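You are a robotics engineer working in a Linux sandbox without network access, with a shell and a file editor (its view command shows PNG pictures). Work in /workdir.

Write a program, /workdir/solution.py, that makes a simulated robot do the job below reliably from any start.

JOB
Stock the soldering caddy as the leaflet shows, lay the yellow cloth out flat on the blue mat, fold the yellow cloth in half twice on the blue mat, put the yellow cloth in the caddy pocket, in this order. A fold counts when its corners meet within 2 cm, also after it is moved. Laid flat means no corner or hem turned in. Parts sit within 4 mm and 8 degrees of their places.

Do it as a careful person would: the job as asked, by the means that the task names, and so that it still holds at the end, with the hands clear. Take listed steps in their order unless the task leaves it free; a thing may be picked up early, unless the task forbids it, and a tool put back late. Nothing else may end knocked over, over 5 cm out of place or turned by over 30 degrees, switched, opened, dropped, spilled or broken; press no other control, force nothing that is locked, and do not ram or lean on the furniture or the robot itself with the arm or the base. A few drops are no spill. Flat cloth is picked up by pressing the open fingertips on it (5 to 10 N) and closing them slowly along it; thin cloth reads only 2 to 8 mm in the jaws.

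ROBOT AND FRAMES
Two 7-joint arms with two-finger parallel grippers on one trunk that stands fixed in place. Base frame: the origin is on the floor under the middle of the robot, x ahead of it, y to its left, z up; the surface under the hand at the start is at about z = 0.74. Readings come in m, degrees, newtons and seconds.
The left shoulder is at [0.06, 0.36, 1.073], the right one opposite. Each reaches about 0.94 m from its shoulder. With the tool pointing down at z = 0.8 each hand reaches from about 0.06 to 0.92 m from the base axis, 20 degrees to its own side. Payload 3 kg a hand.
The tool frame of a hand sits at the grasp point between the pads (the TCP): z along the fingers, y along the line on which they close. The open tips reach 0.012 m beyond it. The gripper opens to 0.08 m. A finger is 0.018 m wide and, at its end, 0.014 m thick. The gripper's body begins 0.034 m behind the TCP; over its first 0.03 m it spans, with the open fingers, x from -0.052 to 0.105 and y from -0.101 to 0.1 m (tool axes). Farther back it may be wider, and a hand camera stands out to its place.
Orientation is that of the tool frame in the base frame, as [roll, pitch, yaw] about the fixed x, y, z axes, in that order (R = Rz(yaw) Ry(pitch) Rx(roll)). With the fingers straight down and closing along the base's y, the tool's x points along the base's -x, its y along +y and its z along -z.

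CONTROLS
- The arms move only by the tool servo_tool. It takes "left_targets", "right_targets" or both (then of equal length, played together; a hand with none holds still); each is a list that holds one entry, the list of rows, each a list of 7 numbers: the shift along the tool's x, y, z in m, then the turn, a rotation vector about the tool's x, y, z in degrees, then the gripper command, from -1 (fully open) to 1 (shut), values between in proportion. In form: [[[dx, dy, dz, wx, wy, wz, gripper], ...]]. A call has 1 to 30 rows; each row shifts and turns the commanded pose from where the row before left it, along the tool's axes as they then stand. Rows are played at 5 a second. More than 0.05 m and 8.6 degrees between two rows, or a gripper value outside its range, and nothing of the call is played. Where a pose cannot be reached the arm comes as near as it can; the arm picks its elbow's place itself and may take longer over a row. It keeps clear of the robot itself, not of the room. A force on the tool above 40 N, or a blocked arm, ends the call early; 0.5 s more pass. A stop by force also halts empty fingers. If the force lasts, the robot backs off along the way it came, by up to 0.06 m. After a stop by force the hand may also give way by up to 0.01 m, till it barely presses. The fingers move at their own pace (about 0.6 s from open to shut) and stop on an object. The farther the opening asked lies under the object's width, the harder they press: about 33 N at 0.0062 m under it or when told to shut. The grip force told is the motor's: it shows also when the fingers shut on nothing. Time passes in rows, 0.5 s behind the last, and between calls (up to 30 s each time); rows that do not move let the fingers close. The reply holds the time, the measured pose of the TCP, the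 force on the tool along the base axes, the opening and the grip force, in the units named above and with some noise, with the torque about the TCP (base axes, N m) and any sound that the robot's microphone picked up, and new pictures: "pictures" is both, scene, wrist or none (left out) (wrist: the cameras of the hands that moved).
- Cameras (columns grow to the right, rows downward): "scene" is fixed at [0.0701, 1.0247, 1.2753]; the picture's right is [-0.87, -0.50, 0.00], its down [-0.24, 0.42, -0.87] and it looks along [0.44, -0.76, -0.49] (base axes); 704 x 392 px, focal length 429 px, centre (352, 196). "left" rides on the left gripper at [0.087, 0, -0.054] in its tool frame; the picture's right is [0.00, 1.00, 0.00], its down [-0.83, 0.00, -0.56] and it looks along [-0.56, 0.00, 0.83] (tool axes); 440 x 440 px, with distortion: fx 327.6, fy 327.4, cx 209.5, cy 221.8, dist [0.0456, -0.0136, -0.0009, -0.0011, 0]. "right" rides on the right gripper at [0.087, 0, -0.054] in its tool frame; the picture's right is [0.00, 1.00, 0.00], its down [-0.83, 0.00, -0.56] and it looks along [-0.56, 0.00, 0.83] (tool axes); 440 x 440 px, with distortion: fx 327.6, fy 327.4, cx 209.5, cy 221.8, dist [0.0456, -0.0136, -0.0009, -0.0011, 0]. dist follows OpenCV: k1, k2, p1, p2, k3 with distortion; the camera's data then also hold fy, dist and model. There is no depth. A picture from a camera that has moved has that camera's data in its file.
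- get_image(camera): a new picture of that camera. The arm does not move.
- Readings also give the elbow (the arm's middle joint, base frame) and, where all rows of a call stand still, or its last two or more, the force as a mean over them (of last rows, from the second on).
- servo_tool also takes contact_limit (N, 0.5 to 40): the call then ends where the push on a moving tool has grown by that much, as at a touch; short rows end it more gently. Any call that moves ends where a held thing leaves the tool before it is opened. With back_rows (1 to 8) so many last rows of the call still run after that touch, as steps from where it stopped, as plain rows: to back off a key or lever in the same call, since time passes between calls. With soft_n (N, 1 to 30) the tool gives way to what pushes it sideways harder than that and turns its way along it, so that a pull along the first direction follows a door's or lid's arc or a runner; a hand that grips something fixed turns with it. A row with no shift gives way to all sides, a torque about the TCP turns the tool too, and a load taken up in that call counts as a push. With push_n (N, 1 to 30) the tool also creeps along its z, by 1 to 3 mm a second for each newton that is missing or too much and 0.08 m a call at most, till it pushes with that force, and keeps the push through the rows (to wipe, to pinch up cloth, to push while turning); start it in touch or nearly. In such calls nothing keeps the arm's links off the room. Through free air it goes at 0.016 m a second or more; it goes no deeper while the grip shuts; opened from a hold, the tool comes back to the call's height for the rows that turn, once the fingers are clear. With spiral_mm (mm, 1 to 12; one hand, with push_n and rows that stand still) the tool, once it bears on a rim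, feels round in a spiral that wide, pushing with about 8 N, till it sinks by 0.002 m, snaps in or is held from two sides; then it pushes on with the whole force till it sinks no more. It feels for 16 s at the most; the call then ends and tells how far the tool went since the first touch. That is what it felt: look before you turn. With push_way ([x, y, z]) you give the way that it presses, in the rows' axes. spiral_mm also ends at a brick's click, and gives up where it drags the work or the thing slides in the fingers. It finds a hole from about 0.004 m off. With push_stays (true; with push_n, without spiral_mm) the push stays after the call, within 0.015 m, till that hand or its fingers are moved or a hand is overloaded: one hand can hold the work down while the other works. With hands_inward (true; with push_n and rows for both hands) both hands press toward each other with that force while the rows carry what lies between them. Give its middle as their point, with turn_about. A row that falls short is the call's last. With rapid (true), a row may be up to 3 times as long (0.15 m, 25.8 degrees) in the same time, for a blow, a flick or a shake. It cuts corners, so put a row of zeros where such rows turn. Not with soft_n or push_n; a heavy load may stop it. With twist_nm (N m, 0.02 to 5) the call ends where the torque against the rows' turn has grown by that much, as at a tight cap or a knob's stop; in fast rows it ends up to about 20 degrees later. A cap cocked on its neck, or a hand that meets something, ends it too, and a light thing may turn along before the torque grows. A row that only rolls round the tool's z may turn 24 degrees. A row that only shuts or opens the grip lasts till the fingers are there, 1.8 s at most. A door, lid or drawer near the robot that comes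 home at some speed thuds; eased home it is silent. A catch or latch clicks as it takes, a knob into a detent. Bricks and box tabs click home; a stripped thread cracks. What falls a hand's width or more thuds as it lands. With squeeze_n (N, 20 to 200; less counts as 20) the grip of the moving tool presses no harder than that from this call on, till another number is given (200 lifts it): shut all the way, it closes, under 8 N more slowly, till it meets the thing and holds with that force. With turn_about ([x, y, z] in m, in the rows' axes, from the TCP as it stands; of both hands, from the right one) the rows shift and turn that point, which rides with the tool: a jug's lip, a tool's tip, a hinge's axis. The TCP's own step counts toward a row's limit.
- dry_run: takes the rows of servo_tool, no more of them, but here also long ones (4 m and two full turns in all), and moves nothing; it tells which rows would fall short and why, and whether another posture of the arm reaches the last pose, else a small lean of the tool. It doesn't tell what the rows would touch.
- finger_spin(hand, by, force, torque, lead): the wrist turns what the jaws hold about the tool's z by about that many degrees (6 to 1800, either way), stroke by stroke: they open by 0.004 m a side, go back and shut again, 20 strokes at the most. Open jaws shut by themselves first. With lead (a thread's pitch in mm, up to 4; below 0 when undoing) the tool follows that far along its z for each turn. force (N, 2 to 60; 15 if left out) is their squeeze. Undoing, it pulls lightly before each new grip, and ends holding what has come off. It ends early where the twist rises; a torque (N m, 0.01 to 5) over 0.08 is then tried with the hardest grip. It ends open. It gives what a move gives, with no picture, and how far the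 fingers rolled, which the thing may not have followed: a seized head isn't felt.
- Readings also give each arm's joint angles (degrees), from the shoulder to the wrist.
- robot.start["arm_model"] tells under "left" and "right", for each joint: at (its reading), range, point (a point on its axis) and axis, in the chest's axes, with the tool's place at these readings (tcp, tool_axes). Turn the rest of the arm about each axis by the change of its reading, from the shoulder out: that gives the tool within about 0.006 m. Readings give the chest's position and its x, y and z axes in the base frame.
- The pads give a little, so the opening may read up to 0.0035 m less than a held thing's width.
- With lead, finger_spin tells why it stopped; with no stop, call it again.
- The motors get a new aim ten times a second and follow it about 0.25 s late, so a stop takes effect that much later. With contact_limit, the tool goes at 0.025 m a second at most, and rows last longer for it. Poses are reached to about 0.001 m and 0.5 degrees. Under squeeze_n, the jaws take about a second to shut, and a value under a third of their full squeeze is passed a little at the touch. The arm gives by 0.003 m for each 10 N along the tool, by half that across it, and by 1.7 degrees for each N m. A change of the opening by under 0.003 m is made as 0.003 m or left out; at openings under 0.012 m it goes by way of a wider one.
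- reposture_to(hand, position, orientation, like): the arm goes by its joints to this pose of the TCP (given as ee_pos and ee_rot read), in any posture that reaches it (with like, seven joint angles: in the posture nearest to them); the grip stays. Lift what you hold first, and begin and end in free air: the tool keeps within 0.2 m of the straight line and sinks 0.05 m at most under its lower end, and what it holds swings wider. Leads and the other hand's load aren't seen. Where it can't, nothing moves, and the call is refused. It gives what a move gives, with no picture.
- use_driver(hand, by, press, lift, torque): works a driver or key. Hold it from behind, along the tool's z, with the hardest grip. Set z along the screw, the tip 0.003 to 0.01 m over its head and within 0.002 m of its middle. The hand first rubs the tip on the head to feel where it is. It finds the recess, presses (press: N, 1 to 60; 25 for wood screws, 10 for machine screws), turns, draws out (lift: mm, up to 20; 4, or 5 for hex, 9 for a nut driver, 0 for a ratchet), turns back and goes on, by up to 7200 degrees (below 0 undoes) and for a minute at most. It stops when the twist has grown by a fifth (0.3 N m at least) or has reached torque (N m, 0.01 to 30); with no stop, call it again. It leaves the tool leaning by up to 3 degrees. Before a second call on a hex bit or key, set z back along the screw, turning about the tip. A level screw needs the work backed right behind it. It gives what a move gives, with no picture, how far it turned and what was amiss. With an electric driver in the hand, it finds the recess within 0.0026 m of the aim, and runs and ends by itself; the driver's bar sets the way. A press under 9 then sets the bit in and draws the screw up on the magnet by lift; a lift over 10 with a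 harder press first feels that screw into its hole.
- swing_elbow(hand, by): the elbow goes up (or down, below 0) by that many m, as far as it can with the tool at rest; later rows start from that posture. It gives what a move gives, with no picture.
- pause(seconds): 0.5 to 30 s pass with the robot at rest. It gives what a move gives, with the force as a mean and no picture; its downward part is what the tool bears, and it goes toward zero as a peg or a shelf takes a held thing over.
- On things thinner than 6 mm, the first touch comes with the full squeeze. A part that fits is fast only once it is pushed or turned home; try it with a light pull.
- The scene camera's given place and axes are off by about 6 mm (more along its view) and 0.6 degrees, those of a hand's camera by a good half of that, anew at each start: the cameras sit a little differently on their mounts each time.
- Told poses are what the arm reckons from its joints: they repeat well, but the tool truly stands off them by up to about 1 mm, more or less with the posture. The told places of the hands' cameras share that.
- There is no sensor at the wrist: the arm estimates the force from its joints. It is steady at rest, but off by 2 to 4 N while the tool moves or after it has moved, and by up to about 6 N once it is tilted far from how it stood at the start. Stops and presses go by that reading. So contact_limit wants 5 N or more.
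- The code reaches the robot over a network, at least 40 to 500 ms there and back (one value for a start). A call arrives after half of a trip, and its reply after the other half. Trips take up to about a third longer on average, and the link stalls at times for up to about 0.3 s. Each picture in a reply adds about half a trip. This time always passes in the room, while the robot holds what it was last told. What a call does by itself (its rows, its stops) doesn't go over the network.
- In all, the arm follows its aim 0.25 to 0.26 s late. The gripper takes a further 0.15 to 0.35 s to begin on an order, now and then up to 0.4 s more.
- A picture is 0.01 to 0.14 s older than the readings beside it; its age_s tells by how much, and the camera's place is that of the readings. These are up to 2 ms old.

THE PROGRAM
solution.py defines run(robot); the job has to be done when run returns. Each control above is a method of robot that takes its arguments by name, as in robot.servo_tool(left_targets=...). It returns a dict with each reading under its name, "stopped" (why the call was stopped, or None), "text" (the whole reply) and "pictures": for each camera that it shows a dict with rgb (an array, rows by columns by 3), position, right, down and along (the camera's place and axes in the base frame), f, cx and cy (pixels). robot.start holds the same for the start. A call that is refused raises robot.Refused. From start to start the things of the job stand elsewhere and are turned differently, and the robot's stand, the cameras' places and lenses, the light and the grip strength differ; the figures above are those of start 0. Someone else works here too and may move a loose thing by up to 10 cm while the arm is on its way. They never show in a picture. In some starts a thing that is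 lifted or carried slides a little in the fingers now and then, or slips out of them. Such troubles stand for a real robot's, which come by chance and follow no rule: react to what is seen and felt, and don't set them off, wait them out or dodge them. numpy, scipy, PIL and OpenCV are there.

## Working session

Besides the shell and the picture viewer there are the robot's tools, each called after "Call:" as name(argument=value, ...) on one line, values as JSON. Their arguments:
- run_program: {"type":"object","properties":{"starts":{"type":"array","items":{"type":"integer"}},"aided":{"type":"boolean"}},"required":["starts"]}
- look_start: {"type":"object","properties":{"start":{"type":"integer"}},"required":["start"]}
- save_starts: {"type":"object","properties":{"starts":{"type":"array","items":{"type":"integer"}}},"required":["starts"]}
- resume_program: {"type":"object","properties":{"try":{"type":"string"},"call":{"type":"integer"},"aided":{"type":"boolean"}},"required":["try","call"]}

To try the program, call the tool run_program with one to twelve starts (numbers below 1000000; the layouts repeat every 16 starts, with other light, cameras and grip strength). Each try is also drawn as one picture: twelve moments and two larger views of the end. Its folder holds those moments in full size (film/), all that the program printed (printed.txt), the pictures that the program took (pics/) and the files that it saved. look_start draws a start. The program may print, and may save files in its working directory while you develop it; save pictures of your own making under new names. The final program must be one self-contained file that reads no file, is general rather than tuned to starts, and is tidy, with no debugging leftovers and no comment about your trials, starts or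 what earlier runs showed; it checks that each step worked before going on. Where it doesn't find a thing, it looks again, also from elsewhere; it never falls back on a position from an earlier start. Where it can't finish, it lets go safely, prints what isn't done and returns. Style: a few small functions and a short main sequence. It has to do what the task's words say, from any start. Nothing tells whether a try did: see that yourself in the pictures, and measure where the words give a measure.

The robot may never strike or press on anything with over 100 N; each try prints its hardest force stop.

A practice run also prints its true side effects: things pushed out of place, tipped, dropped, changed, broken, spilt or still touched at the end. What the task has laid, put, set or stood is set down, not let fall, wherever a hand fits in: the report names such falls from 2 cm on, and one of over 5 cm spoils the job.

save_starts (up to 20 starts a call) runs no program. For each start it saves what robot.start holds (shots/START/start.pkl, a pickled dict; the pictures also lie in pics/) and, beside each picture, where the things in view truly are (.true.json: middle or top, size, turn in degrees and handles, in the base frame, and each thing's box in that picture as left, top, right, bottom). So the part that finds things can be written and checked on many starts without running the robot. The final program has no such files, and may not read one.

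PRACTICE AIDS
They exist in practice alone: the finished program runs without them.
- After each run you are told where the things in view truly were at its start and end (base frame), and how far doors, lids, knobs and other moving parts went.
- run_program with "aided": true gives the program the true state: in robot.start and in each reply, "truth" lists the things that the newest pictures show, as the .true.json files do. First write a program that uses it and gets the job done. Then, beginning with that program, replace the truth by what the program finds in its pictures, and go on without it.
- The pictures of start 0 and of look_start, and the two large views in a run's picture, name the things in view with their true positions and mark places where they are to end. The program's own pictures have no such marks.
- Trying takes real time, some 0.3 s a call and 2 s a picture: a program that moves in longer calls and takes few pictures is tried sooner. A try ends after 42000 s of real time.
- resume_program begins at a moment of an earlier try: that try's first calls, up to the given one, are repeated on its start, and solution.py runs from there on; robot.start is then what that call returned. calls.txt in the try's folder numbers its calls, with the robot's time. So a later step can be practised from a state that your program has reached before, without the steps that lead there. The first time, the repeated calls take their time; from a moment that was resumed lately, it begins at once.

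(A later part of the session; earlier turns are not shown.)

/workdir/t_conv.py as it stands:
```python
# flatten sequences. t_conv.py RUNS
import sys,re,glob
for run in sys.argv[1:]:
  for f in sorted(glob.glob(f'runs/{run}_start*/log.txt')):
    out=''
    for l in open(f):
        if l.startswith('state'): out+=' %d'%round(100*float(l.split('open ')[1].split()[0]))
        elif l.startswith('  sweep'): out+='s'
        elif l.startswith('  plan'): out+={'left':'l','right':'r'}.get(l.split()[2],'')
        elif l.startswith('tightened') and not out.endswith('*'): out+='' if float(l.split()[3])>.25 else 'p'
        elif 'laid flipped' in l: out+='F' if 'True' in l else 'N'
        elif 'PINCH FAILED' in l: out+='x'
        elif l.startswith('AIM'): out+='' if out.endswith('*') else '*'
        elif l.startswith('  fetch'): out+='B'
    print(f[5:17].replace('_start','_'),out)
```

```bash
cd /workdir && python3 t_gap.py 043 2>&1 | cut -c1-200; for s in 698 705 707 715 710 688 690 692 695 697 701 703; do echo == $s; python3 t_track2.py 043 $s 2>&1 | cut -c1-200; done | head -200
```

```text
043_688 z[9,1,1,3] once xy[7,5] 3d[7,6]
043_690 z[1,5,2,13] once xy[34,12] 3d[35,18]
043_690 z[1,10,1,4] once xy[5,2] 3d[7,3]
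043_692 z[1,1,6,13] once xy[11,43] 3d[11,43]
043_692 z[1,15,15,6] once xy[15,17] 3d[15,17]
043_697 z[10,1,1,12] once xy[3,3] 3d[11,11] | T xy28 3d31 | P xy40 3d40 u[-11,0,0,0] v[-6,6,14,-26] z[8,3,1,1]
043_698 z[6,1,1,7] once xy[7,5] 3d[7,13] | T xy30 3d31 | T xy37 3d37
043_698 z[8,1,1,1] once xy[1,3] 3d[6,3] | T xy20 3d21 | P xy20 3d20 u[-6,6,6,-13] v[0,0,0,-3] z[15,6,1,1]
043_701 z[7,1,1,1] once xy[5,6] 3d[8,7]
043_703 z[11,1,3,1] once xy[3,2] 3d[5,2] | T xy47 3d48 | P xy22 3d28 u[-4,5,4,-11] v[-3,11,2,-2] z[16,19,1,1]
043_705 z[4,1,1,10] once xy[3,1] 3d[4,7] | T xy13 3d17 | P xy7 3d13 u[1,3,-1,-4] v[0,-2,4,0] z[12,12,2,1]
043_707 z[14,6,1,6] once xy[5,3] 3d[15,4] | T xy14 3d21 | P xy13 3d21 u[-9,3,2,-2] v[0,3,0,-2] z[21,5,3,1]
043_710 z[11,4,13,7] once xy[1,4] 3d[12,13] | T xy17 3d20 | P xy14 3d17 u[-4,7,4,-7] v[0,0,-1,4] z[17,11,9,1]
043_715 z[1,7,2,6] once xy[38,9] 3d[38,11]
043_715 z[1,10,1,7] once xy[3,19] 3d[3,19] | T xy14 3d14 | P xy12 3d14 u[-5,7,3,-3] v[0,-1,0,6] z[13,6,1,3]
== 698
698 [6 1 1 7]
   regrip   u[116,119,-119,-109] v[56,56,-56,-53]    z[7,6,1,14]        
   hanging  u[22,14,-14,-59]    v[-18,-10,10,-14]   z[5,8,-8,15]       
   pull     u[31,16,-16,-60]    v[-21,-9,9,-16]     z[4,8,-8,16]       
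   pull     u[29,16,-16,-57]    v[-22,-10,10,-15]   z[4,8,-8,14]       
   pull     u[30,15,-15,-49]    v[-20,-13,13,-11]   z[3,7,-7,13]       
   pull     u[31,14,-14,-49]    v[-20,-13,13,-14]   z[4,6,-6,12]       
   pull     u[29,12,-12,-42]    v[-19,-15,15,-14]   z[2,6,-6,8]        
   pull     u[29,11,-11,-38]    v[-17,-15,15,-16]   z[2,6,-6,6]        
   pull     u[28,10,-10,-33]    v[-16,-17,17,-15]   z[2,5,-5,3]        
   pull     u[25,8,-8,-25]      v[-18,-16,16,-18]   z[2,4,-4,0]        
   pull     u[24,9,-9,-25]      v[-17,-12,12,-26]   z[1,5,-5,-2]       
   pull     u[24,8,-8,-24]      v[-17,-12,12,-26]   z[1,5,-5,-2]       
   pull     u[21,3,-3,-26]      v[-21,-10,10,-27]   z[0,4,-4,-2]       
   pull     u[19,5,-5,-25]      v[-22,-10,10,-28]   z[-2,4,-4,-2]      
   hanging  u[20,4,-4,-25]      v[-23,-10,10,-27]   z[-2,4,-4,-1]      
   draped   u[11,-6,6,-4]       v[-24,-4,4,-25]     z[8,10,8,1]        
   TWICE    u[12,-6,6,-6]       v[-24,-4,4,-24]     z[6,10,9,1]        
   TWICE    u[14,-4,4,-11]      v[-32,-4,4,-22]     z[4,10,10,1]       
698 [8 1 1 1]
   regrip   u[118,122,-122,-115] v[52,58,-58,-59]    z[10,5,6,6]        
   hanging  u[37,22,-22,-23]    v[0,2,-2,-1]        z[16,0,0,12]       
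   pull     u[26,17,-17,-24]    v[-2,1,-1,-2]       z[14,1,-1,12]      
   pull     u[34,13,-13,-27]    v[-2,-3,3,-3]       z[14,2,-2,12]      
   pull     u[38,15,-15,-15]    v[-1,-3,3,-12]      z[16,2,-2,8]       
   pull     u[34,14,-14,-11]    v[-3,-5,5,-7]       z[12,1,-1,9]       
   pull     u[30,16,-16,-11]    v[-4,-5,5,-8]       z[12,2,-2,8]       
   pull     u[28,15,-15,-11]    v[-6,-7,7,-8]       z[12,2,-2,10]      
   pull     u[30,17,-17,-8]     v[-6,-8,8,-8]       z[11,1,-1,9]       
   pull     u[31,18,-18,-8]     v[-5,-8,8,-8]       z[10,0,0,8]        
   hanging  u[30,18,-18,-7]     v[-5,-8,8,-8]       z[10,0,0,8]        
   draped   u[-1,1,-1,-18]      v[-4,-2,2,-11]      z[13,5,1,1]        
   TWICE    u[0,2,-2,-17]       v[-5,-2,2,-10]      z[13,5,1,1]        
   stack    u[-3,2,-2,-18]      v[-4,-2,2,-9]       z[14,5,1,1]        
   carried  u[20,11,-11,-12]    v[-2,-2,2,-4]       z[20,0,0,14]       
   comb     u[-1,2,-2,-14]      v[0,0,0,-6]         z[38,15,11,24]     
   down     u[-14,0,0,-20]      v[0,0,0,-4]         z[30,19,15,15]     
   POCKET   u[-13,0,0,-20]      v[0,0,0,-4]         z[29,20,15,15]     
== 705
705 [ 4  1  1 10]
   hanging  u[13,13,-13,-25]    v[-4,-7,7,-3]       z[5,0,0,6]         
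   draped   u[-1,2,-2,-12]      v[-1,-1,1,-1]       z[12,12,1,1]       
   TWICE    u[-1,2,-2,-12]      v[-1,-1,1,-1]       z[12,12,1,1]       
   stack    u[-2,3,-3,-14]      v[5,-1,1,-1]        z[12,12,1,1]       
   carried  u[21,13,-13,-26]    v[-6,-8,8,0]        z[10,1,-1,-1]      
   comb     u[2,5,-5,-7]        v[-2,-3,3,-1]       z[38,34,23,23]     
   down     u[0,2,-2,-4]        v[-1,-3,3,0]        z[26,26,16,15]     
   POCKET   u[0,2,-2,-5]        v[-1,-3,3,-1]       z[26,26,16,15]     
== 707
707 [14  6  1  6]
   hanging  u[24,8,-8,-11]      v[-12,3,-3,-11]     z[10,1,-1,4]       
   draped   u[-3,1,-1,-11]      v[-11,2,-2,-6]      z[21,6,4,1]        
   TWICE    u[-3,1,-1,-11]      v[-11,2,-2,-6]      z[20,6,3,1]        
   stack    u[-7,1,-1,-15]      v[-7,1,-1,-4]       z[21,4,2,1]        
   carried  u[25,6,-6,-12]      v[2,2,-2,-6]        z[18,0,0,0]        
   comb     u[-14,0,0,-4]       v[0,2,-2,-6]        z[50,39,38,35]     
   down     u[-13,0,0,-6]       v[-2,2,-2,-4]       z[35,19,17,15]     
   POCKET   u[-12,0,0,-6]       v[-2,2,-2,-4]       z[35,19,17,15]     
== 715
715 [1 7 2 6]
715 [ 1 10  1  7]
   hanging  u[13,5,-5,-15]      v[-3,4,-4,2]        z[4,-4,4,2]        
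   draped   u[-5,1,-1,-12]      v[-1,2,-2,5]        z[10,5,1,6]        
   TWICE    u[-5,1,-1,-13]      v[-1,2,-2,5]        z[10,5,1,6]        
   stack    u[-6,3,-3,-14]      v[0,0,0,7]          z[13,5,1,3]        
   carried  u[14,4,-4,-14]      v[2,0,0,2]          z[14,-2,2,0]       
   comb     u[-3,4,-4,-5]       v[2,0,0,4]          z[34,19,18,20]     
   down     u[-10,2,-2,-8]      v[2,0,0,6]          z[27,20,15,17]     
   POCKET   u[-10,2,-2,-8]      v[0,0,0,6]          z[27,20,15,17]     
== 710
710 [11  4 13  7]
   hanging  u[17,6,-6,-22]      v[-4,3,-3,0]        z[10,0,0,8]        
   draped   u[-6,3,-3,-14]      v[-3,2,-2,5]        z[19,12,9,1]       
   TWICE    u[-6,3,-3,-14]      v[-3,2,-2,5]        z[18,13,9,1]       
   stack    u[-7,3,-3,-17]      v[0,1,-1,6]         z[19,12,8,1]       
   carried  u[11,1,-1,-14]      v[2,2,-2,-2]        z[12,-2,2,4]       
   comb     u[-4,2,-2,-16]      v[2,0,0,6]          z[40,25,25,25]     
   down     u[-10,2,-2,-12]     v[2,0,0,6]          z[31,25,23,15]     
   POCKET   u[-10,2,-2,-12]     v[2,0,0,6]          z[31,25,23,15]     
== 688
688 [9 1 1 3]
   regrip   u[97,99,-99,-89]    v[81,81,-81,-79]    z[7,6,3,4]         
== 690
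690 [ 1  5  2 13]
690 [ 1 10  1  4]
   regrip   u[127,129,-129,-121] v[26,32,-32,-36]    z[8,1,4,8]         
== 692
692 [ 1  1  6 13]
692 [ 1 15 15  6]
== 695
== 697
697 [10  1  1 12]
   regrip   u[121,118,-118,-110] v[49,54,-54,-61]    z[16,2,2,14]       
   hanging  u[35,14,-14,-34]    v[-26,-5,5,-19]     z[8,0,0,13]        
   pull     u[41,16,-16,-34]    v[-24,-6,6,-17]     z[7,-1,1,14]       
   pull     u[43,16,-16,-30]    v[-25,-6,6,-17]     z[7,-1,1,13]       
   pull     u[41,16,-16,-31]    v[-27,-7,7,-19]     z[7,-1,1,12]       
   pull     u[35,15,-15,-27]    v[-27,-7,7,-19]     z[5,-1,1,10]       
   pull     u[36,17,-17,-26]    v[-27,-8,8,-19]     z[5,-1,1,10]       
   pull     u[33,15,-15,-25]    v[-27,-9,9,-19]     z[4,-1,1,9]        
   pull     u[36,15,-15,-20]    v[-27,-11,11,-17]   z[6,-2,2,8]        
   pull     u[34,14,-14,-22]    v[-29,-12,12,-18]   z[6,-2,2,8]        
   pull     u[32,14,-14,-18]    v[-28,-12,12,-16]   z[4,-1,1,7]        
   pull     u[25,12,-12,-18]    v[-27,-13,13,-17]   z[2,-2,2,4]        
   hanging  u[30,12,-12,-20]    v[-28,-13,13,-17]   z[4,-2,2,4]        
   draped   u[3,4,-4,-11]       v[-17,-10,10,-15]   z[14,4,1,1]        
   TWICE    u[3,4,-4,-11]       v[-17,-10,10,-15]   z[14,4,1,1]        
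   stack    u[1,5,-5,-15]       v[-18,-10,10,-13]   z[11,3,1,1]        
   carried  u[32,14,-14,-26]    v[-28,-7,7,-39]     z[23,1,-1,-7]      
   comb     u[-2,2,-2,-4]       v[-30,-4,4,-36]     z[27,15,11,11]     
   down     u[-10,0,0,0]        v[-21,-4,4,-36]     z[22,17,15,15]     
   POCKET   u[-12,0,0,0]        v[-16,-4,4,-36]     z[22,17,15,15]     
== 701
701 [7 1 1 1]
   regrip   u[116,128,-128,-116] v[58,64,-64,-54]    z[10,5,9,4]        
== 703
703 [11  1  3  1]
   regrip   u[117,123,-123,-119] v[46,50,-50,-52]    z[17,11,3,4]       
   hanging  u[11,19,-19,-18]    v[-3,3,-3,-6]       z[17,4,-4,13]      
   pull     u[11,17,-17,-18]    v[-3,4,-4,-8]       z[17,4,-4,12]      
   pull     u[10,18,-18,-20]    v[-10,4,-4,-10]     z[12,3,-3,10]      
   pull     u[8,17,-17,-20]     v[-10,4,-4,-11]     z[10,2,-2,8]       
   pull     u[5,13,-13,-23]     v[-11,4,-4,-23]     z[10,2,-2,4]       
   pull     u[5,14,-14,-30]     v[-10,4,-4,-22]     z[8,2,-2,4]        
   pull     u[6,14,-14,-31]     v[-12,5,-5,-24]     z[5,2,-2,4]        
   pull     u[6,14,-14,-33]     v[-14,5,-5,-25]     z[2,2,-2,4]        
   pull     u[14,14,-14,-31]    v[-16,6,-6,-27]     z[0,2,-2,2]        
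   hanging  u[13,14,-14,-31]    v[-16,6,-6,-25]     z[0,2,-2,2]        
   draped   u[2,4,-4,-37]       v[-14,8,-8,-16]     z[20,12,1,3]       
   TWICE    u[1,4,-4,-36]       v[-15,8,-8,-16]     z[20,13,1,3]       
   stack    u[0,7,-7,-37]       v[-14,7,-7,-12]     z[20,17,1,9]       
   carried  u[5,12,-12,-17]     v[-11,2,-2,-25]     z[12,1,-1,10]      
   comb     u[-8,0,0,-18]       v[-11,5,-5,-16]     z[29,30,15,15]     
   down     u[-10,0,0,-16]      v[-11,5,-5,-10]     z[30,32,15,15]     
   POCKET   u[-10,0,0,-16]      v[-10,4,-4,-10]     z[30,33,15,15]     
```

```bash
cd /workdir && python3 t_conv.py 043 | cut -c1-260; cat lc.sh; cat t_track2.py
```

```text
043_688  32 32 32lF 49rpF 67rpF 67lpN 98lpF 87lF 96rpF 43lpF 96lF 97*x
043_690  29 29 29s 37lpF 65lF 97lpF 98* 53s 38lF 63lF 95lF 96*x 46s
043_692  32 32 32rpF 51rpF 77rpF 92rpF 97rpF 89lpF 56lN 97* 52s 40lF 66lF 98*
043_695  25 25 25s 26s 38lpF 57s 36lF 34lF 29s 27s 37lpF 92lN 93rpF 94rpF 95lpF
043_697  26 26 26s 37lpF 64lx 61lN 95lF 99* 27B 39lF 65lpF 74lF 98lF
043_698  28 28 28s 41rpF 67lpF 84lF 97*x 28s 30s 35lpN 59lF 95lF 99*
043_701  27 27 27s 35lpF 37lF 38s 49lpN 67rpF 82rpF 97lF 98*x 47s 36lpF 58lF 94lF
043_703  31 31 31s 35lF 34s 36rpF 59rpF 78lpF 96lF 96* 27B 31lF 48lF 80lF
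043_705  28 28 28s 45lpF 94rpF 98lx 99*
043_707  22 22 22s 32lpF 42lF 95lF 98rpF 93rF 99*
043_710  24 24 24s 36s 49lpF 70lx 68lpN 93rpF 84rpF 76lpF 95lF 99* 26B 36lF
043_715  20 20 20s 36lF 59lF 96* 53s 29s 42lx 41rN 49lpF 65rpF 68lpN 70lpF 71s 38lF 77lF 97*
#!/bin/bash
# lc.sh RUN START.. : compact cloth log
R=$1; shift
for s in "$@"; do echo "== $s"; python3 - runs/${R}_start$s/log.txt <<'P'
import sys,re,numpy as np
out=''
T=open(sys.argv[1]).read()
for l in T[max(T.find('END stock'),0):].split('\n'):
    l=l.rstrip()
    if l.startswith(('state','close')):
        c=np.array(eval(l[6:l.index(' open')])); o=l.split('open ')[1].split()[0]
        if l.startswith('state'): out+='\n%s'%o
        elif float(o)>.6: out+=' >%s'%o
        if float(o)>.85: out+=' z%s s%d'%(''.join('%d,'%round((z-.74)*1000) for z in c[:,2])[:-1],1000*min(np.linalg.norm(c[i]-c[i-1]) for i in range(4)))
    elif l.startswith('  flat?'):
        a=re.findall(r'-?[0-9.]+(?:e-?\d+)?',l[7:]); a=list(map(float,a))
        if a[0]>.84: out+=' [a%.2f %d,%d m%d d%d]'%(a[0],a[1]*1000,a[2]*1000,max(a[3:7])*1000,a[7]*1000)
    elif l.startswith('  plan'): out+=' P%.1f'%float(l.split()[1])
    elif l.startswith('  sweep'): out+=' SW'+l.split()[1][0]+('top' if 'True' in l else '')
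    elif l.startswith('  LOOP'): a=l.split(); out+=' b%s%s'%(a[1][3:].ljust(2,'0'),'h' if float(a[3]) else '')
    elif l.startswith('  KEPT'): out+='' if out.endswith('kept') else ' kept'
    elif l.startswith('pinched'): out+=' w'+'/'.join('%.1f'%(float(x)*1000) for x in re.findall(r' w ([0-9.]+)',l))
    elif l.startswith('tightened'): a=l.split(); out+=' T%s-%s'%(a[1][2:],a[3][2:])
    elif 'laid flipped' in l: out+=' F' if 'True' in l else ' N'
    elif 'PINCH FAILED' in l: out+=' FAILED'
    elif l.startswith('  STOP'): out+=' !left' if 'left the tool' in l else '' if 'changed by as much' in l else ' !force'
    elif l.startswith('  ENDED'): out+=' ended'
    elif l.startswith('  REGRIP'): out+=' regrip'
    elif l.startswith('  fetch'): out+=' FETCH'
    elif l.startswith('  hem lacks'): out+=' lacks%d'%(1000*float(l.split()[2]))
    elif l.startswith('  SHORT'): out+=' short'
    elif l.startswith('  wipe'): out+='~' if float(l.split()[-1])>0 else '~x'
    elif 'ridge margins' in l: out+=' rm%d'%(1000*min(eval(l[l.index('['):])))
    elif l.startswith('AIM'): out+='\n   '+l.replace('.0,',',').replace('.0]',']').replace(', ',',')[:70]
    elif l.startswith(('ONCE','TWICE','POCKET','stack gaps')): out+=' '+re.sub(r' xy .*\]\] ',' ',l).replace(', ',',').split(' top')[0]
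    elif 'folded?' in l: out+=l.replace('.0,',',').replace('.0]',']').replace(', ',',')[1:]
print(out[1:])
P
done
# layers through fold 2 and the pocket, relative to the inner layers. t_track2.py RUN starts
import sys,re,numpy as np
def P(l): return np.c_[np.array(eval(re.search(r' xy (\[\[.*?\]\])',l)[1])),eval(re.search(r' z (\[.*?\])',l)[1])].astype(float)
for s in sys.argv[2:]:
    L=open('runs/%s_start%s/log.txt'%(sys.argv[1],s)).read().split('\n'); flat=None; on=False
    for l in L:
        if l.startswith('close'):
            c=np.array(eval(l[6:l.index(' open')]))
            if float(l.split('open ')[1].split()[0])>.85: flat=(c-[0,0,.74])*1000; on=False
        if l.startswith('ONCE'):
            q=flat-flat.mean(0); o=[int(np.argmax(q[:,:2]@d)) for d in ((-1,.8),(.8,1),(1,-.8),(-.8,-1))]; on=True; print(s,flat[o,2].round().astype(int))
        elif on and l.startswith(('hanging','draped','pull gaps','comb','regrip gaps','TWICE','POCKET','stack gaps','down','carried')):
            c=P(l)[o]; h=0
            if not l.startswith(('POCKET','down','carried','comb')): h=np.radians(float([k for k in L if k.startswith('  place')][-1].split('] ')[1].split()[0]))
            A=np.array([[np.cos(h),-np.sin(h)],[np.sin(h),np.cos(h)]]); q=np.c_[(c[:,:2]-c[1:3,:2].mean(0))@A,c[:,2]-(c[1:3,2].mean() if l.startswith(('hang','carr','pull')) else 0)].round().astype(int)
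            print('   %-8s'%l.split()[0],*[k+str(q[:,i].tolist()).replace(', ',',').ljust(18) for i,k in enumerate('uvz')])
```

```bash
cd /workdir && ./lc.sh 043 705 707 715 710 688 690 692 695 697 698 701 703 2>&1 | sed 's/ short/ s/g; s/ ended/ e/g' | awk 'length($0)>60 || /==/' | cut -c1-620
```

```text
== 705
0.94 z1,1,1,5 s236 [a0.93 290,287 m43 d34] [a0.93 290,287 m43 d34] P2.9 w2.8/3.2 T204-224 F
0.98 z1,15,1,1 s277 [a0.98 290,294 m11 d7] >0.98 z1,15,1,1 s277 [a0.98 292,293 m12 d8]~ s s s >0.98 z1,15,1,1 s277 [a0.99 293,294 m11 d7]~ s s s >0.98 z1,15,1,1 s277 [a0.99 293,294 m11 d7] [a0.99 293,294 m11 d7] !force >0.99 z1,10,1,1 s277 rm43 [a0.99 295,294 m11 d7] P3.8 !force FAILED
0.99 z1,10,1,1 s277 [a0.99 293,293 m10 d7] >0.99 z1,10,1,1 s277 [a0.99 295,293 m11 d7]~ s s s s >0.99 z1,10,1,1 s277 [a0.99 295,294 m11 d7]~ s s s >0.99 z1,10,1,1 s277 [a0.99 295,294 m11 d7] [a0.99 295,294 m11 d7] >0.98 z1,10,4,1 s284 rm16 [a0.98 293,291 m6 d4]
   AIM off [-3.4,-0.6] len [284,292] z [4,1,10,1] w 0.044 open 0.98 w2.3/2.3 T253-257 ONCE gaps [5,7,290,291,294,295] z [4,11,9,6] folded? [1.7,2.9,0.4,1.4] missing [4,3,1,0] 1.007 lacks1 w5.1/2.3 T121-131 TWICE gaps [3,10,11,12,15,17] z [1,1,12,12] folded? [5.2,-0.2,3.4,-1.9] missing [4,3,2,4] 1.014 w6.7/3.7 stack gaps [7,12,12,12,18,20] z [1,1,12,12] POCKET gaps [3,5,11,12,12,13] z [16,15,26,26] folded? [3.5,6.5,2.3,2.5] missing [3,4,2,6] 1.038
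== 707
0.95 z4,1,3,12 s275 [a0.95 287,288 m16 d11] >0.95 z4,1,3,12 s275 [a0.95 290,290 m17 d12]~~ s >1.0 z4,1,1,11 s277 [a1.00 293,295 m12 d8]~ s s s >1.0 z4,1,1,11 s277 [a1.00 293,294 m12 d7] [a1.00 293,294 m12 d7] !force >0.99 z3,1,4,4 s273 rm20 [a0.99 292,294 m12 d8] P3.2 w3.4/3.1 T254-279 F
0.98 z16,8,1,1 s263 [a0.97 289,295 m19 d14] >0.98 z16,8,1,1 s263 [a0.98 290,295 m17 d12]~ s >0.98 z15,18,1,1 s268 [a0.98 292,296 m22 d16]~~ >0.99 z12,17,1,1 s270 [a0.98 292,295 m24 d16] [a0.98 292,295 m24 d16] P3.2 w2.9/3.6 T213-216 F s
0.93 z1,1,1,14 s262 [a0.93 283,285 m22 d16] >0.93 z1,1,1,14 s262 [a0.94 286,285 m22 d15]~ s s s >0.93 z1,1,1,14 s262 [a0.94 287,286 m22 d15]~ s s s >0.93 z1,1,1,14 s262 [a0.94 286,285 m23 d15] [a0.94 286,285 m23 d15] P3.1 w3.1/3.1 T223-261 F
0.99 z13,14,6,1 s272 [a0.98 290,293 m13 d9] >0.99 z13,14,6,1 s272 [a0.99 292,294 m11 d7]~ >0.99 z13,20,6,1 s279 [a0.99 292,294 m6 d3] [a0.99 292,294 m6 d3] s >1.0 z6,14,6,1 s285 rm13 [a0.99 293,294 m3 d2]
   AIM off [0.9,-0.3] len [291,294] z [6,14,6,1] w 0.044 open 1.0 w2.9/2.6 T253-250 ONCE gaps [4,16,291,292,295,296] z [12,16,1,9] folded? [1.1,2,-3.5,2.7] missing [4,5,1,2] 0.997 lacks1 w6.0/6.2 T120-129 s TWICE gaps [6,11,16,19,19,21] z [1,20,6,3] folded? [2.9,3,4.3,1.6] missing [4,3,4,7] 1.025 w8.6/3.9 stack gaps [5,13,17,21,21,22] z [1,21,4,2] POCKET gaps [4,6,9,21,21,22] z [15,35,19,17] folded? [5.5,6.6,5,3.4] missing [4,4,4,4] 1.064
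== 715
0.96 z2,7,1,14 s260 [a0.95 286,291 m10 d8] >0.96 z2,7,1,14 s260 [a0.97 288,292 m8 d7] [a0.97 288,292 m8 d7] >0.97 z2,7,1,6 s265 rm61 [a0.97 289,291 m7 d5]
   AIM off [2.1,0.7] len [274,292] z [7,1,6,2] w 0.044 open 0.97 w3.0/3.0 T256-264 ONCE gaps [11,39,284,294,296,305] z [1,1,1,7] folded? [8.2,15.7,3.8,1.6] missing [4,9,3,1] 1.042
0.97 z7,11,11,1 s269 [a0.96 288,294 m20 d15] >0.97 z7,11,11,1 s269 [a0.99 290,294 m19 d16]~ >0.97 z7,12,11,1 s276 [a0.96 285,294 m10 d8]~~ s >0.98 z9,12,11,1 s279 [a0.99 292,295 m10 d9] [a0.99 292,295 m10 d9] >0.97 z7,1,10,1 s282 rm48 [a0.98 287,294 m7 d5]
   AIM off [1.2,3.5] len [286,288] z [10,1,1,7] w 0.044 open 0.97 w3.0/3.0 T261-262 ONCE gaps [4,19,279,282,293,296] z [11,3,1,11] folded? [2.2,2.3,1.5,1.1] missing [2,6,1,1] 1.002 lacks-2 w4.9/2.7 T119-128 TWICE gaps [6,9,10,11,15,15] z [6,10,5,1] folded? [8.2,0.1,6.4,-1.7] missing [6,7,2,4] 1.032 w3.4/6.8 stack gaps [8,12,12,13,14,18] z [3,13,5,1] POCKET gaps [6,9,12,13,14,14] z [17,27,20,15] folded? [13.8,11.5,8.4,14.5] missing [10,8,5,11] 1.108
== 710
0.68 P0.3 !force regrip !force !force !force w2.6/2.6 !force T206-248 N
0.93 z2,19,16,15 s270 [a0.92 283,287 m16 d12] >0.93 z2,19,16,15 s270 [a0.93 283,287 m13 d11]~ >0.95 z2,8,5,15 s271 [a0.94 283,293 m18 d14]~ >0.95 z2,6,5,15 s270 [a0.95 285,293 m23 d17] [a0.95 285,293 m23 d17] P3.2 !left w2.6/2.0 T208-210 F s
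0.95 z1,1,1,1 s266 [a0.94 288,285 m13 d10] >0.95 z1,1,1,1 s266 [a0.95 289,286 m13 d10]~ s~ s s s >0.96 z1,1,1,1 s266 [a0.95 289,285 m13 d10]~~ s s s >0.96 z1,1,1,1 s266 [a0.95 289,285 m13 d10] [a0.95 289,285 m13 d10] P3.7 w2.6/2.3 T266-280 F
0.99 z5,16,11,12 s284 [a0.98 293,293 m12 d9] >0.99 z5,16,11,12 s284 [a0.99 294,294 m7 d6] [a0.99 294,294 m7 d6] >0.99 z4,11,7,13 s286 rm42 [a0.99 294,293 m4 d5]
   AIM off [0.2,4.1] len [293,288] z [4,11,13,7] w 0.044 open 0.99 w2.3/2.3 T255-256 ONCE gaps [12,14,292,293,296,297] z [1,13,14,1] folded? [3.2,2.5,0.3,2.8] missing [3,3,1,0] 1.008 lacks5 lacks0 w6.3/2.0 T115-125 TWICE gaps [8,9,11,15,20,21] z [13,18,1,9] folded? [8.1,0.4,5.5,-0.7] missing [7,3,1,4] 1.034 w8.9/5.0 stack gaps [7,12,12,17,22,23] z [12,19,1,8] POCKET gaps [4,11,13,15,17,18] z [25,31,15,23] folded? [11,9.6,4.9,13.3] missing [8,4,2,10] 1.082
== 688
0.98 z11,1,13,10 s282 [a0.97 290,289 m5 d4] >0.98 z11,1,13,10 s282 [a0.98 292,291 m4 d4] [a0.98 292,291 m4 d4] >0.8 rm31 P3.0 w2.9/2.6 T180-180 F s
0.87 z4,1,1,10 s192 [a0.86 292,282 m75 d54] [a0.86 292,282 m75 d54] P3.3 w3.6/3.6 T266-281 F
0.96 z12,18,9,10 s265 [a0.95 286,291 m20 d16] >0.96 z12,18,9,10 s265 [a0.95 287,292 m18 d15]~ s >0.96 z12,19,9,10 s267 [a0.95 287,291 m15 d13]~ s >0.97 z12,19,9,10 s270 [a0.96 287,291 m14 d12] [a0.96 287,291 m14 d12] P3.2 w8.2/8.4 T212-215 F
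0.96 z8,15,9,9 s275 [a0.95 289,285 m9 d12] >0.96 z8,15,9,9 s275 [a0.96 291,285 m9 d12]~ >0.96 z8,15,9,9 s275 [a0.96 291,284 m5 d6] [a0.96 291,284 m5 d6] s >0.94 z9,7,16,9 s274 rm65 [a0.94 289,286 m10 d11] P5.0 w3.8/2.4 T278-282 F
0.97 z7,1,1,10 s284 [a0.95 286,291 m10 d9] >0.97 z7,1,1,10 s284 [a0.96 288,291 m10 d9]~ >0.98 z7,1,1,8 s287 [a0.97 289,290 m6 d6] [a0.97 289,290 m6 d6] >0.97 z9,1,1,3 s282 rm63 [a0.96 288,291 m10 d8]
   AIM off [1.5,0.3] len [289,294] z [9,1,3,1] w 0.044 open 0.97 !left w2.4/2.9 T254-270 ONCE gaps [6,7,286,292,293,299] z [9,7,7,10] folded? [2.3,-0.1,2.6,0.1] missing [3,6,1,1] 0.999 s lacks7 lacks2 lacks-1 w2.9/2.2 FAILED
== 690
0.97 z10,5,1,1 s269 [a0.97 288,292 m15 d12] >0.97 z10,5,1,1 s269 [a0.98 291,293 m17 d13]~ >0.98 z11,6,1,1 s262 [a0.98 290,293 m14 d9]~ s >0.98 z11,7,1,1 s261 [a0.98 291,293 m17 d11] [a0.98 291,293 m17 d11] P3.4 !left w3.2/3.0 T211-214 F
0.98 z2,5,3,21 s271 [a0.98 291,293 m20 d13] >0.98 z2,5,3,21 s271 [a0.99 294,294 m18 d12]~ >0.99 z2,5,3,21 s280 [a1.00 294,294 m7 d7] [a1.00 294,294 m7 d7] >0.97 z2,5,1,13 s281 rm62 [a0.97 287,295 m4 d10]
   AIM off [3.2,-0.8] len [281,292] z [5,1,2,13] w 0.044 open 0.97 w3.2/3.0 T256-266 ONCE gaps [19,35,284,293,296,305] z [1,6,1,15] folded? [10.1,13.8,6.7,2] missing [3,8,4,1] 1.053
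0.95 z7,3,11,1 s284 [a0.95 282,294 m4 d6] >0.95 z7,3,11,1 s284 [a0.96 284,295 m5 d7] [a0.96 284,295 m5 d7] !left >0.81 rm63 P3.7 w3.7/3.0 T279-284 F
0.96 z2,11,1,10 s281 [a0.95 286,292 m5 d9] >0.96 z2,11,1,10 s281 [a0.96 286,293 m9 d11]~ s >0.96 z2,11,1,10 s281 [a0.96 285,293 m9 d11] [a0.96 285,293 m9 d11] >0.94 z1,4,1,10 s268 rm51 [a0.96 287,293 m7 d8]
   AIM off [-2.2,0.2] len [268,296] z [10,1,4,1] w 0.044 open 0.94 !left w3.0/3.0 T257-275 ONCE gaps [3,8,293,295,297,299] z [7,6,4,1] folded? [5.8,-2.6,3.5,0.1] missing [2,2,1,3] 1.005 lacks-2 !force w2.5/2.3 FAILED
== 692
0.92 z1,1,12,1 s265 [a0.91 288,279 m14 d27] >0.92 z1,1,12,1 s265 [a0.92 293,280 m17 d24]~ >0.91 z1,1,12,1 s260 [a0.92 292,278 m20 d25]~ >0.91 z1,1,12,1 s260 [a0.91 293,277 m20 d25] [a0.91 293,277 m20 d25] P3.1 w3.1/6.1 T238-248 F
0.97 z1,3,1,14 s282 [a0.96 287,290 m8 d7] >0.97 z1,3,1,14 s282 [a0.97 291,291 m7 d7] [a0.97 291,291 m7 d7] >0.9 z1,3,1,9 s216 rm5 [a0.90 270,291 m42 d30] P3.0 w2.4/3.6 T165-170 F s
0.89 z3,2,12,1 s176 [a0.88 287,289 m82 d58] [a0.88 287,289 m82 d58] P3.1 w4.1/2.7 T127-133 F s
0.97 z14,1,12,6 s285 [a0.97 289,295 m9 d14] >0.97 z14,1,12,6 s285 [a0.97 289,295 m8 d9] [a0.97 289,295 m8 d9] >0.97 z13,1,1,6 s274 rm20 [a0.96 285,294 m3 d5]
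   AIM off [-4.9,4] len [275,291] z [1,1,13,6] w 0.044 open 0.97 regrip w2.7/2.4 T253-250 ONCE gaps [11,44,286,295,298,305] z [6,1,1,1] folded? [6.3,-0.9,0,15.5] missing [6,9,1,0] 1.026
0.98 z3,15,15,1 s268 [a0.98 292,293 m9 d9] >0.98 z3,15,15,1 s268 [a0.98 292,293 m7 d5] [a0.98 292,293 m7 d5] >0.96 z6,15,15,1 s268 rm-1 [a0.97 290,293 m8 d7]
   AIM off [1.6,0.4] len [268,285] z [15,1,15,6] w 0.044 open 0.96 !left w2.4/2.2 T252-248 ONCE gaps [15,17,275,290,292,307] z [2,1,1,2] folded? [8.8,-7.8,2.2,2.9] missing [6,11,5,2] 0.991
== 695
0.92 z1,33,10,1 s255 [a0.91 284,284 m23 d20] >0.92 z1,33,10,1 s255 [a0.93 286,286 m23 d17]~~ >0.98 z1,18,6,1 s260 [a0.98 293,291 m15 d10]~~ >0.97 z1,19,6,1 s264 [a0.98 292,292 m15 d10] [a0.98 292,292 m15 d10] P2.9 !force w3.7/3.4 T274-279 N
0.93 z1,8,1,1 s252 [a0.93 279,291 m17 d12] >0.93 z1,8,1,1 s252 [a0.94 280,293 m18 d12]~~~ s >0.95 z1,7,1,2 s241 [a0.96 289,292 m20 d13]~~ s~ >0.89 z1,9,1,1 s241 [a0.89 278,282 m23 d16] [a0.89 278,282 m23 d16] P2.6 w4.0/3.7 T219-244 F
0.94 z12,2,10,24 s270 [a0.93 282,287 m16 d11] >0.94 z12,2,10,24 s270 [a0.95 288,287 m16 d12]~ >0.96 z12,2,12,24 s275 [a0.97 288,292 m15 d10]~ >0.96 z11,1,13,24 s273 [a0.97 290,293 m17 d12] [a0.97 290,293 m17 d12] P1.7 w3.4/3.7 T210-231 F
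0.95 z1,9,4,1 s264 [a0.94 284,292 m28 d20] >0.95 z1,9,4,1 s264 [a0.95 287,293 m28 d20]~~ s >0.96 z1,1,1,1 s262 [a0.97 292,294 m25 d19]~~~ s >0.98 z1,1,1,1 s263 [a0.96 292,292 m25 d19] [a0.96 292,292 m25 d19] P3.4 w11.8/2.5 T195-193 F
== 697
0.95 z8,1,5,1 s260 [a0.94 280,293 m18 d15] >0.95 z8,1,5,1 s260 [a0.95 284,294 m22 d18]~ >0.93 z7,1,4,1 s260 [a0.94 282,293 m20 d16]~ s >0.92 z7,1,5,1 s263 [a0.93 272,294 m10 d10] [a0.93 272,294 m10 d10] P4.4 !left w2.4/3.1 T265-280 F
0.99 z1,17,15,1 s272 [a0.97 289,293 m12 d11] >0.99 z1,17,15,1 s272 [a0.99 292,294 m13 d11]~ s >0.99 z1,17,13,1 s286 [a0.99 293,294 m5 d3] [a0.99 293,294 m5 d3] s >1.0 z1,12,10,1 s288 rm32 [a0.99 293,293 m5 d4]
   AIM off [-1.1,-2] len [292,293] z [10,1,12,1] w 0.044 open 1.0 w2.7/3.1 T257-257 ONCE gaps [11,12,294,295,297,299] z [3,14,12,1] folded? [2.9,2.9,-0.2,3.4] missing [5,4,1,1] 1.01 lacks7 lacks0 w4.8/2.0 T101-112 TWICE gaps [13,16,19,22,26,31] z [1,1,14,4] folded? [3.3,14,0.4,6.9] missing [7,11,1,5] 1.061 s w3.1/3.7 stack gaps [12,20,20,22,25,31] z [1,1,11,3] POCKET gaps [8,18,24,24,32,40] z [15,15,22,17] folded? [4.9,16.6,6.2,14.5] missing [5,4,2,13] 1.111
0.98 z1,1,1,12 s286 [a0.97 290,291 m3 d4] >0.98 z1,1,1,12 s286 [a0.98 292,292 m4 d3] [a0.98 292,292 m4 d3] >0.82 rm28 P4.4 !left w3.7/2.0 T274-278 F
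== 698
0.97 z1,1,15,15 s283 [a0.97 287,293 m11 d9] >0.97 z1,1,15,15 s283 [a0.98 289,294 m8 d9] [a0.98 289,294 m8 d9] >0.98 z1,1,6,7 s288 rm24 [a0.99 292,293 m5 d7]
   AIM off [-1,0.4] len [294,291] z [6,1,7,1] w 0.044 open 0.98 w3.0/2.7 T251-257 ONCE gaps [8,13,289,293,296,300] z [1,5,8,13] folded? [3.3,4.1,-1.4,1.5] missing [5,3,2,1] 1.009 lacks7 lacks4 lacks1 w3.8/2.7 T098-107 TWICE gaps [13,19,22,28,29,31] z [9,10,6,1] folded? [3.5,12,1.9,13.2] missing [10,8,1,4] 1.074 w2.4/3.0 FAILED TWICE gaps [11,21,27,31,34,38] z [10,10,4,1] folded? [7.3,21.3,0.6,15] missing [16,12,1,7] 1.106
0.95 z10,14,10,1 s278 [a0.94 284,289 m12 d8] >0.95 z10,14,10,1 s278 [a0.97 290,290 m12 d9]~ s s s >0.95 z10,14,10,1 s278 [a0.97 289,290 m12 d9]~ s s s >0.95 z10,14,10,1 s278 [a0.97 289,290 m12 d9] [a0.97 289,290 m12 d9] >0.97 z9,10,8,1 s278 rm42 [a0.98 291,292 m11 d9] P4.4 w4.9/3.0 T268-272 F
0.99 z4,1,1,17 s285 [a0.98 290,292 m6 d3] >0.99 z4,1,1,17 s285 [a0.99 293,293 m3 d3] [a0.99 293,293 m3 d3] s >0.99 z1,1,1,8 s282 rm38 [a0.99 293,293 m7 d4]
   AIM off [-2.1,-3.1] len [296,282] z [1,8,1,1] w 0.044 open 0.99 !force w3.0/2.7 T256-261 ONCE gaps [4,6,295,295,298,299] z [6,5,6,12] folded? [1.3,1.7,0,1.8] missing [5,2,1,1] 1.0 lacks0 w4.1/5.4 T105-113 TWICE gaps [7,9,14,19,20,21] z [1,1,5,13] folded? [2.8,9.6,-0.2,5.7] missing [8,7,5,10] 1.036 w4.6/2.4 stack gaps [7,10,14,20,21,22] z [1,1,5,14] POCKET gaps [5,16,16,19,20,21] z [15,15,20,29] folded? [10.9,6.6,9.9,3.1] missing [8,5,2,15] 1.08
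== 701
0.97 z12,1,15,10 s271 [a0.96 288,292 m15 d11] >0.97 z12,1,15,10 s271 [a0.97 289,292 m14 d11]~ >0.97 z12,1,15,9 s272 [a0.97 289,292 m13 d10]~ >0.97 z12,1,15,9 s272 [a0.97 289,292 m14 d10] [a0.97 289,292 m14 d10] P4.9 w2.5/4.0 T272-280 F s
0.98 z1,13,2,1 s287 [a0.98 288,294 m8 d5] >0.98 z1,13,2,1 s287 [a0.99 291,294 m8 d5]~ >0.98 z1,13,2,1 s287 [a0.99 292,295 m5 d3] [a0.99 292,295 m5 d3] >0.97 z1,7,1,1 s273 rm16 [a0.97 289,292 m7 d5]
   AIM off [1.9,-4.3] len [293,273] z [1,7,1,1] w 0.044 open 0.97 !force w3.2/3.2 T253-269 s ONCE gaps [8,8,288,292,293,297] z [4,9,3,9] folded? [4.3,1.2,3.2,-1.5] missing [5,3,1,1] 1.006 lacks-2 w1.8/2.2 FAILED
0.94 z1,4,4,6 s268 [a0.94 284,290 m9 d8] >0.94 z1,4,4,6 s268 [a0.95 283,292 m9 d8]~ s s s >0.94 z1,4,4,6 s268 [a0.95 283,292 m9 d8] [a0.95 283,292 m9 d8] >0.91 z1,5,6,1 s269 rm30 [a0.92 274,292 m9 d13] P4.4 w3.2/3.6 T273-283 F
== 703
0.96 z14,1,16,1 s252 [a0.95 287,290 m15 d12] >0.96 z14,1,16,1 s252 [a0.96 289,291 m14 d10]~ >0.97 z12,1,16,1 s273 [a0.97 290,292 m9 d9] [a0.97 290,292 m9 d9] >0.96 z12,1,16,4 s273 rm24 [a0.95 284,293 m11 d7] P3.9 !left w10.4/3.3 T269-282 F
0.96 z1,14,1,11 s264 [a0.95 284,292 m9 d12] >0.96 z1,14,1,11 s264 [a0.96 287,294 m8 d8]~ >0.97 z1,14,1,4 s270 [a0.97 287,294 m5 d8] [a0.97 287,294 m5 d8] >0.97 z1,11,1,3 s274 rm14 [a0.97 287,294 m7 d8]
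   AIM off [-1.2,-1.9] len [290,274] z [11,1,1,3] w 0.044 open 0.97 regrip w3.0/2.6 T254-252 ONCE gaps [2,5,292,293,294,296] z [10,14,5,4] folded? [2.7,1.5,-2.9,-0.6] missing [4,3,1,1] 0.987 lacks-1 !left w4.1/1.9 T104-113 TWICE gaps [21,22,24,33,41,48] z [13,20,3,1] folded? [4.9,9.4,3.7,3] missing [4,2,5,8] 1.054 w7.4/3.7 stack gaps [21,22,25,32,38,48] z [17,20,9,1] POCKET gaps [17,17,18,18,20,28] z [33,30,15,15] folded? [10.4,13.3,8.3,6.3] missing [8,3,8,10] 1.107
```

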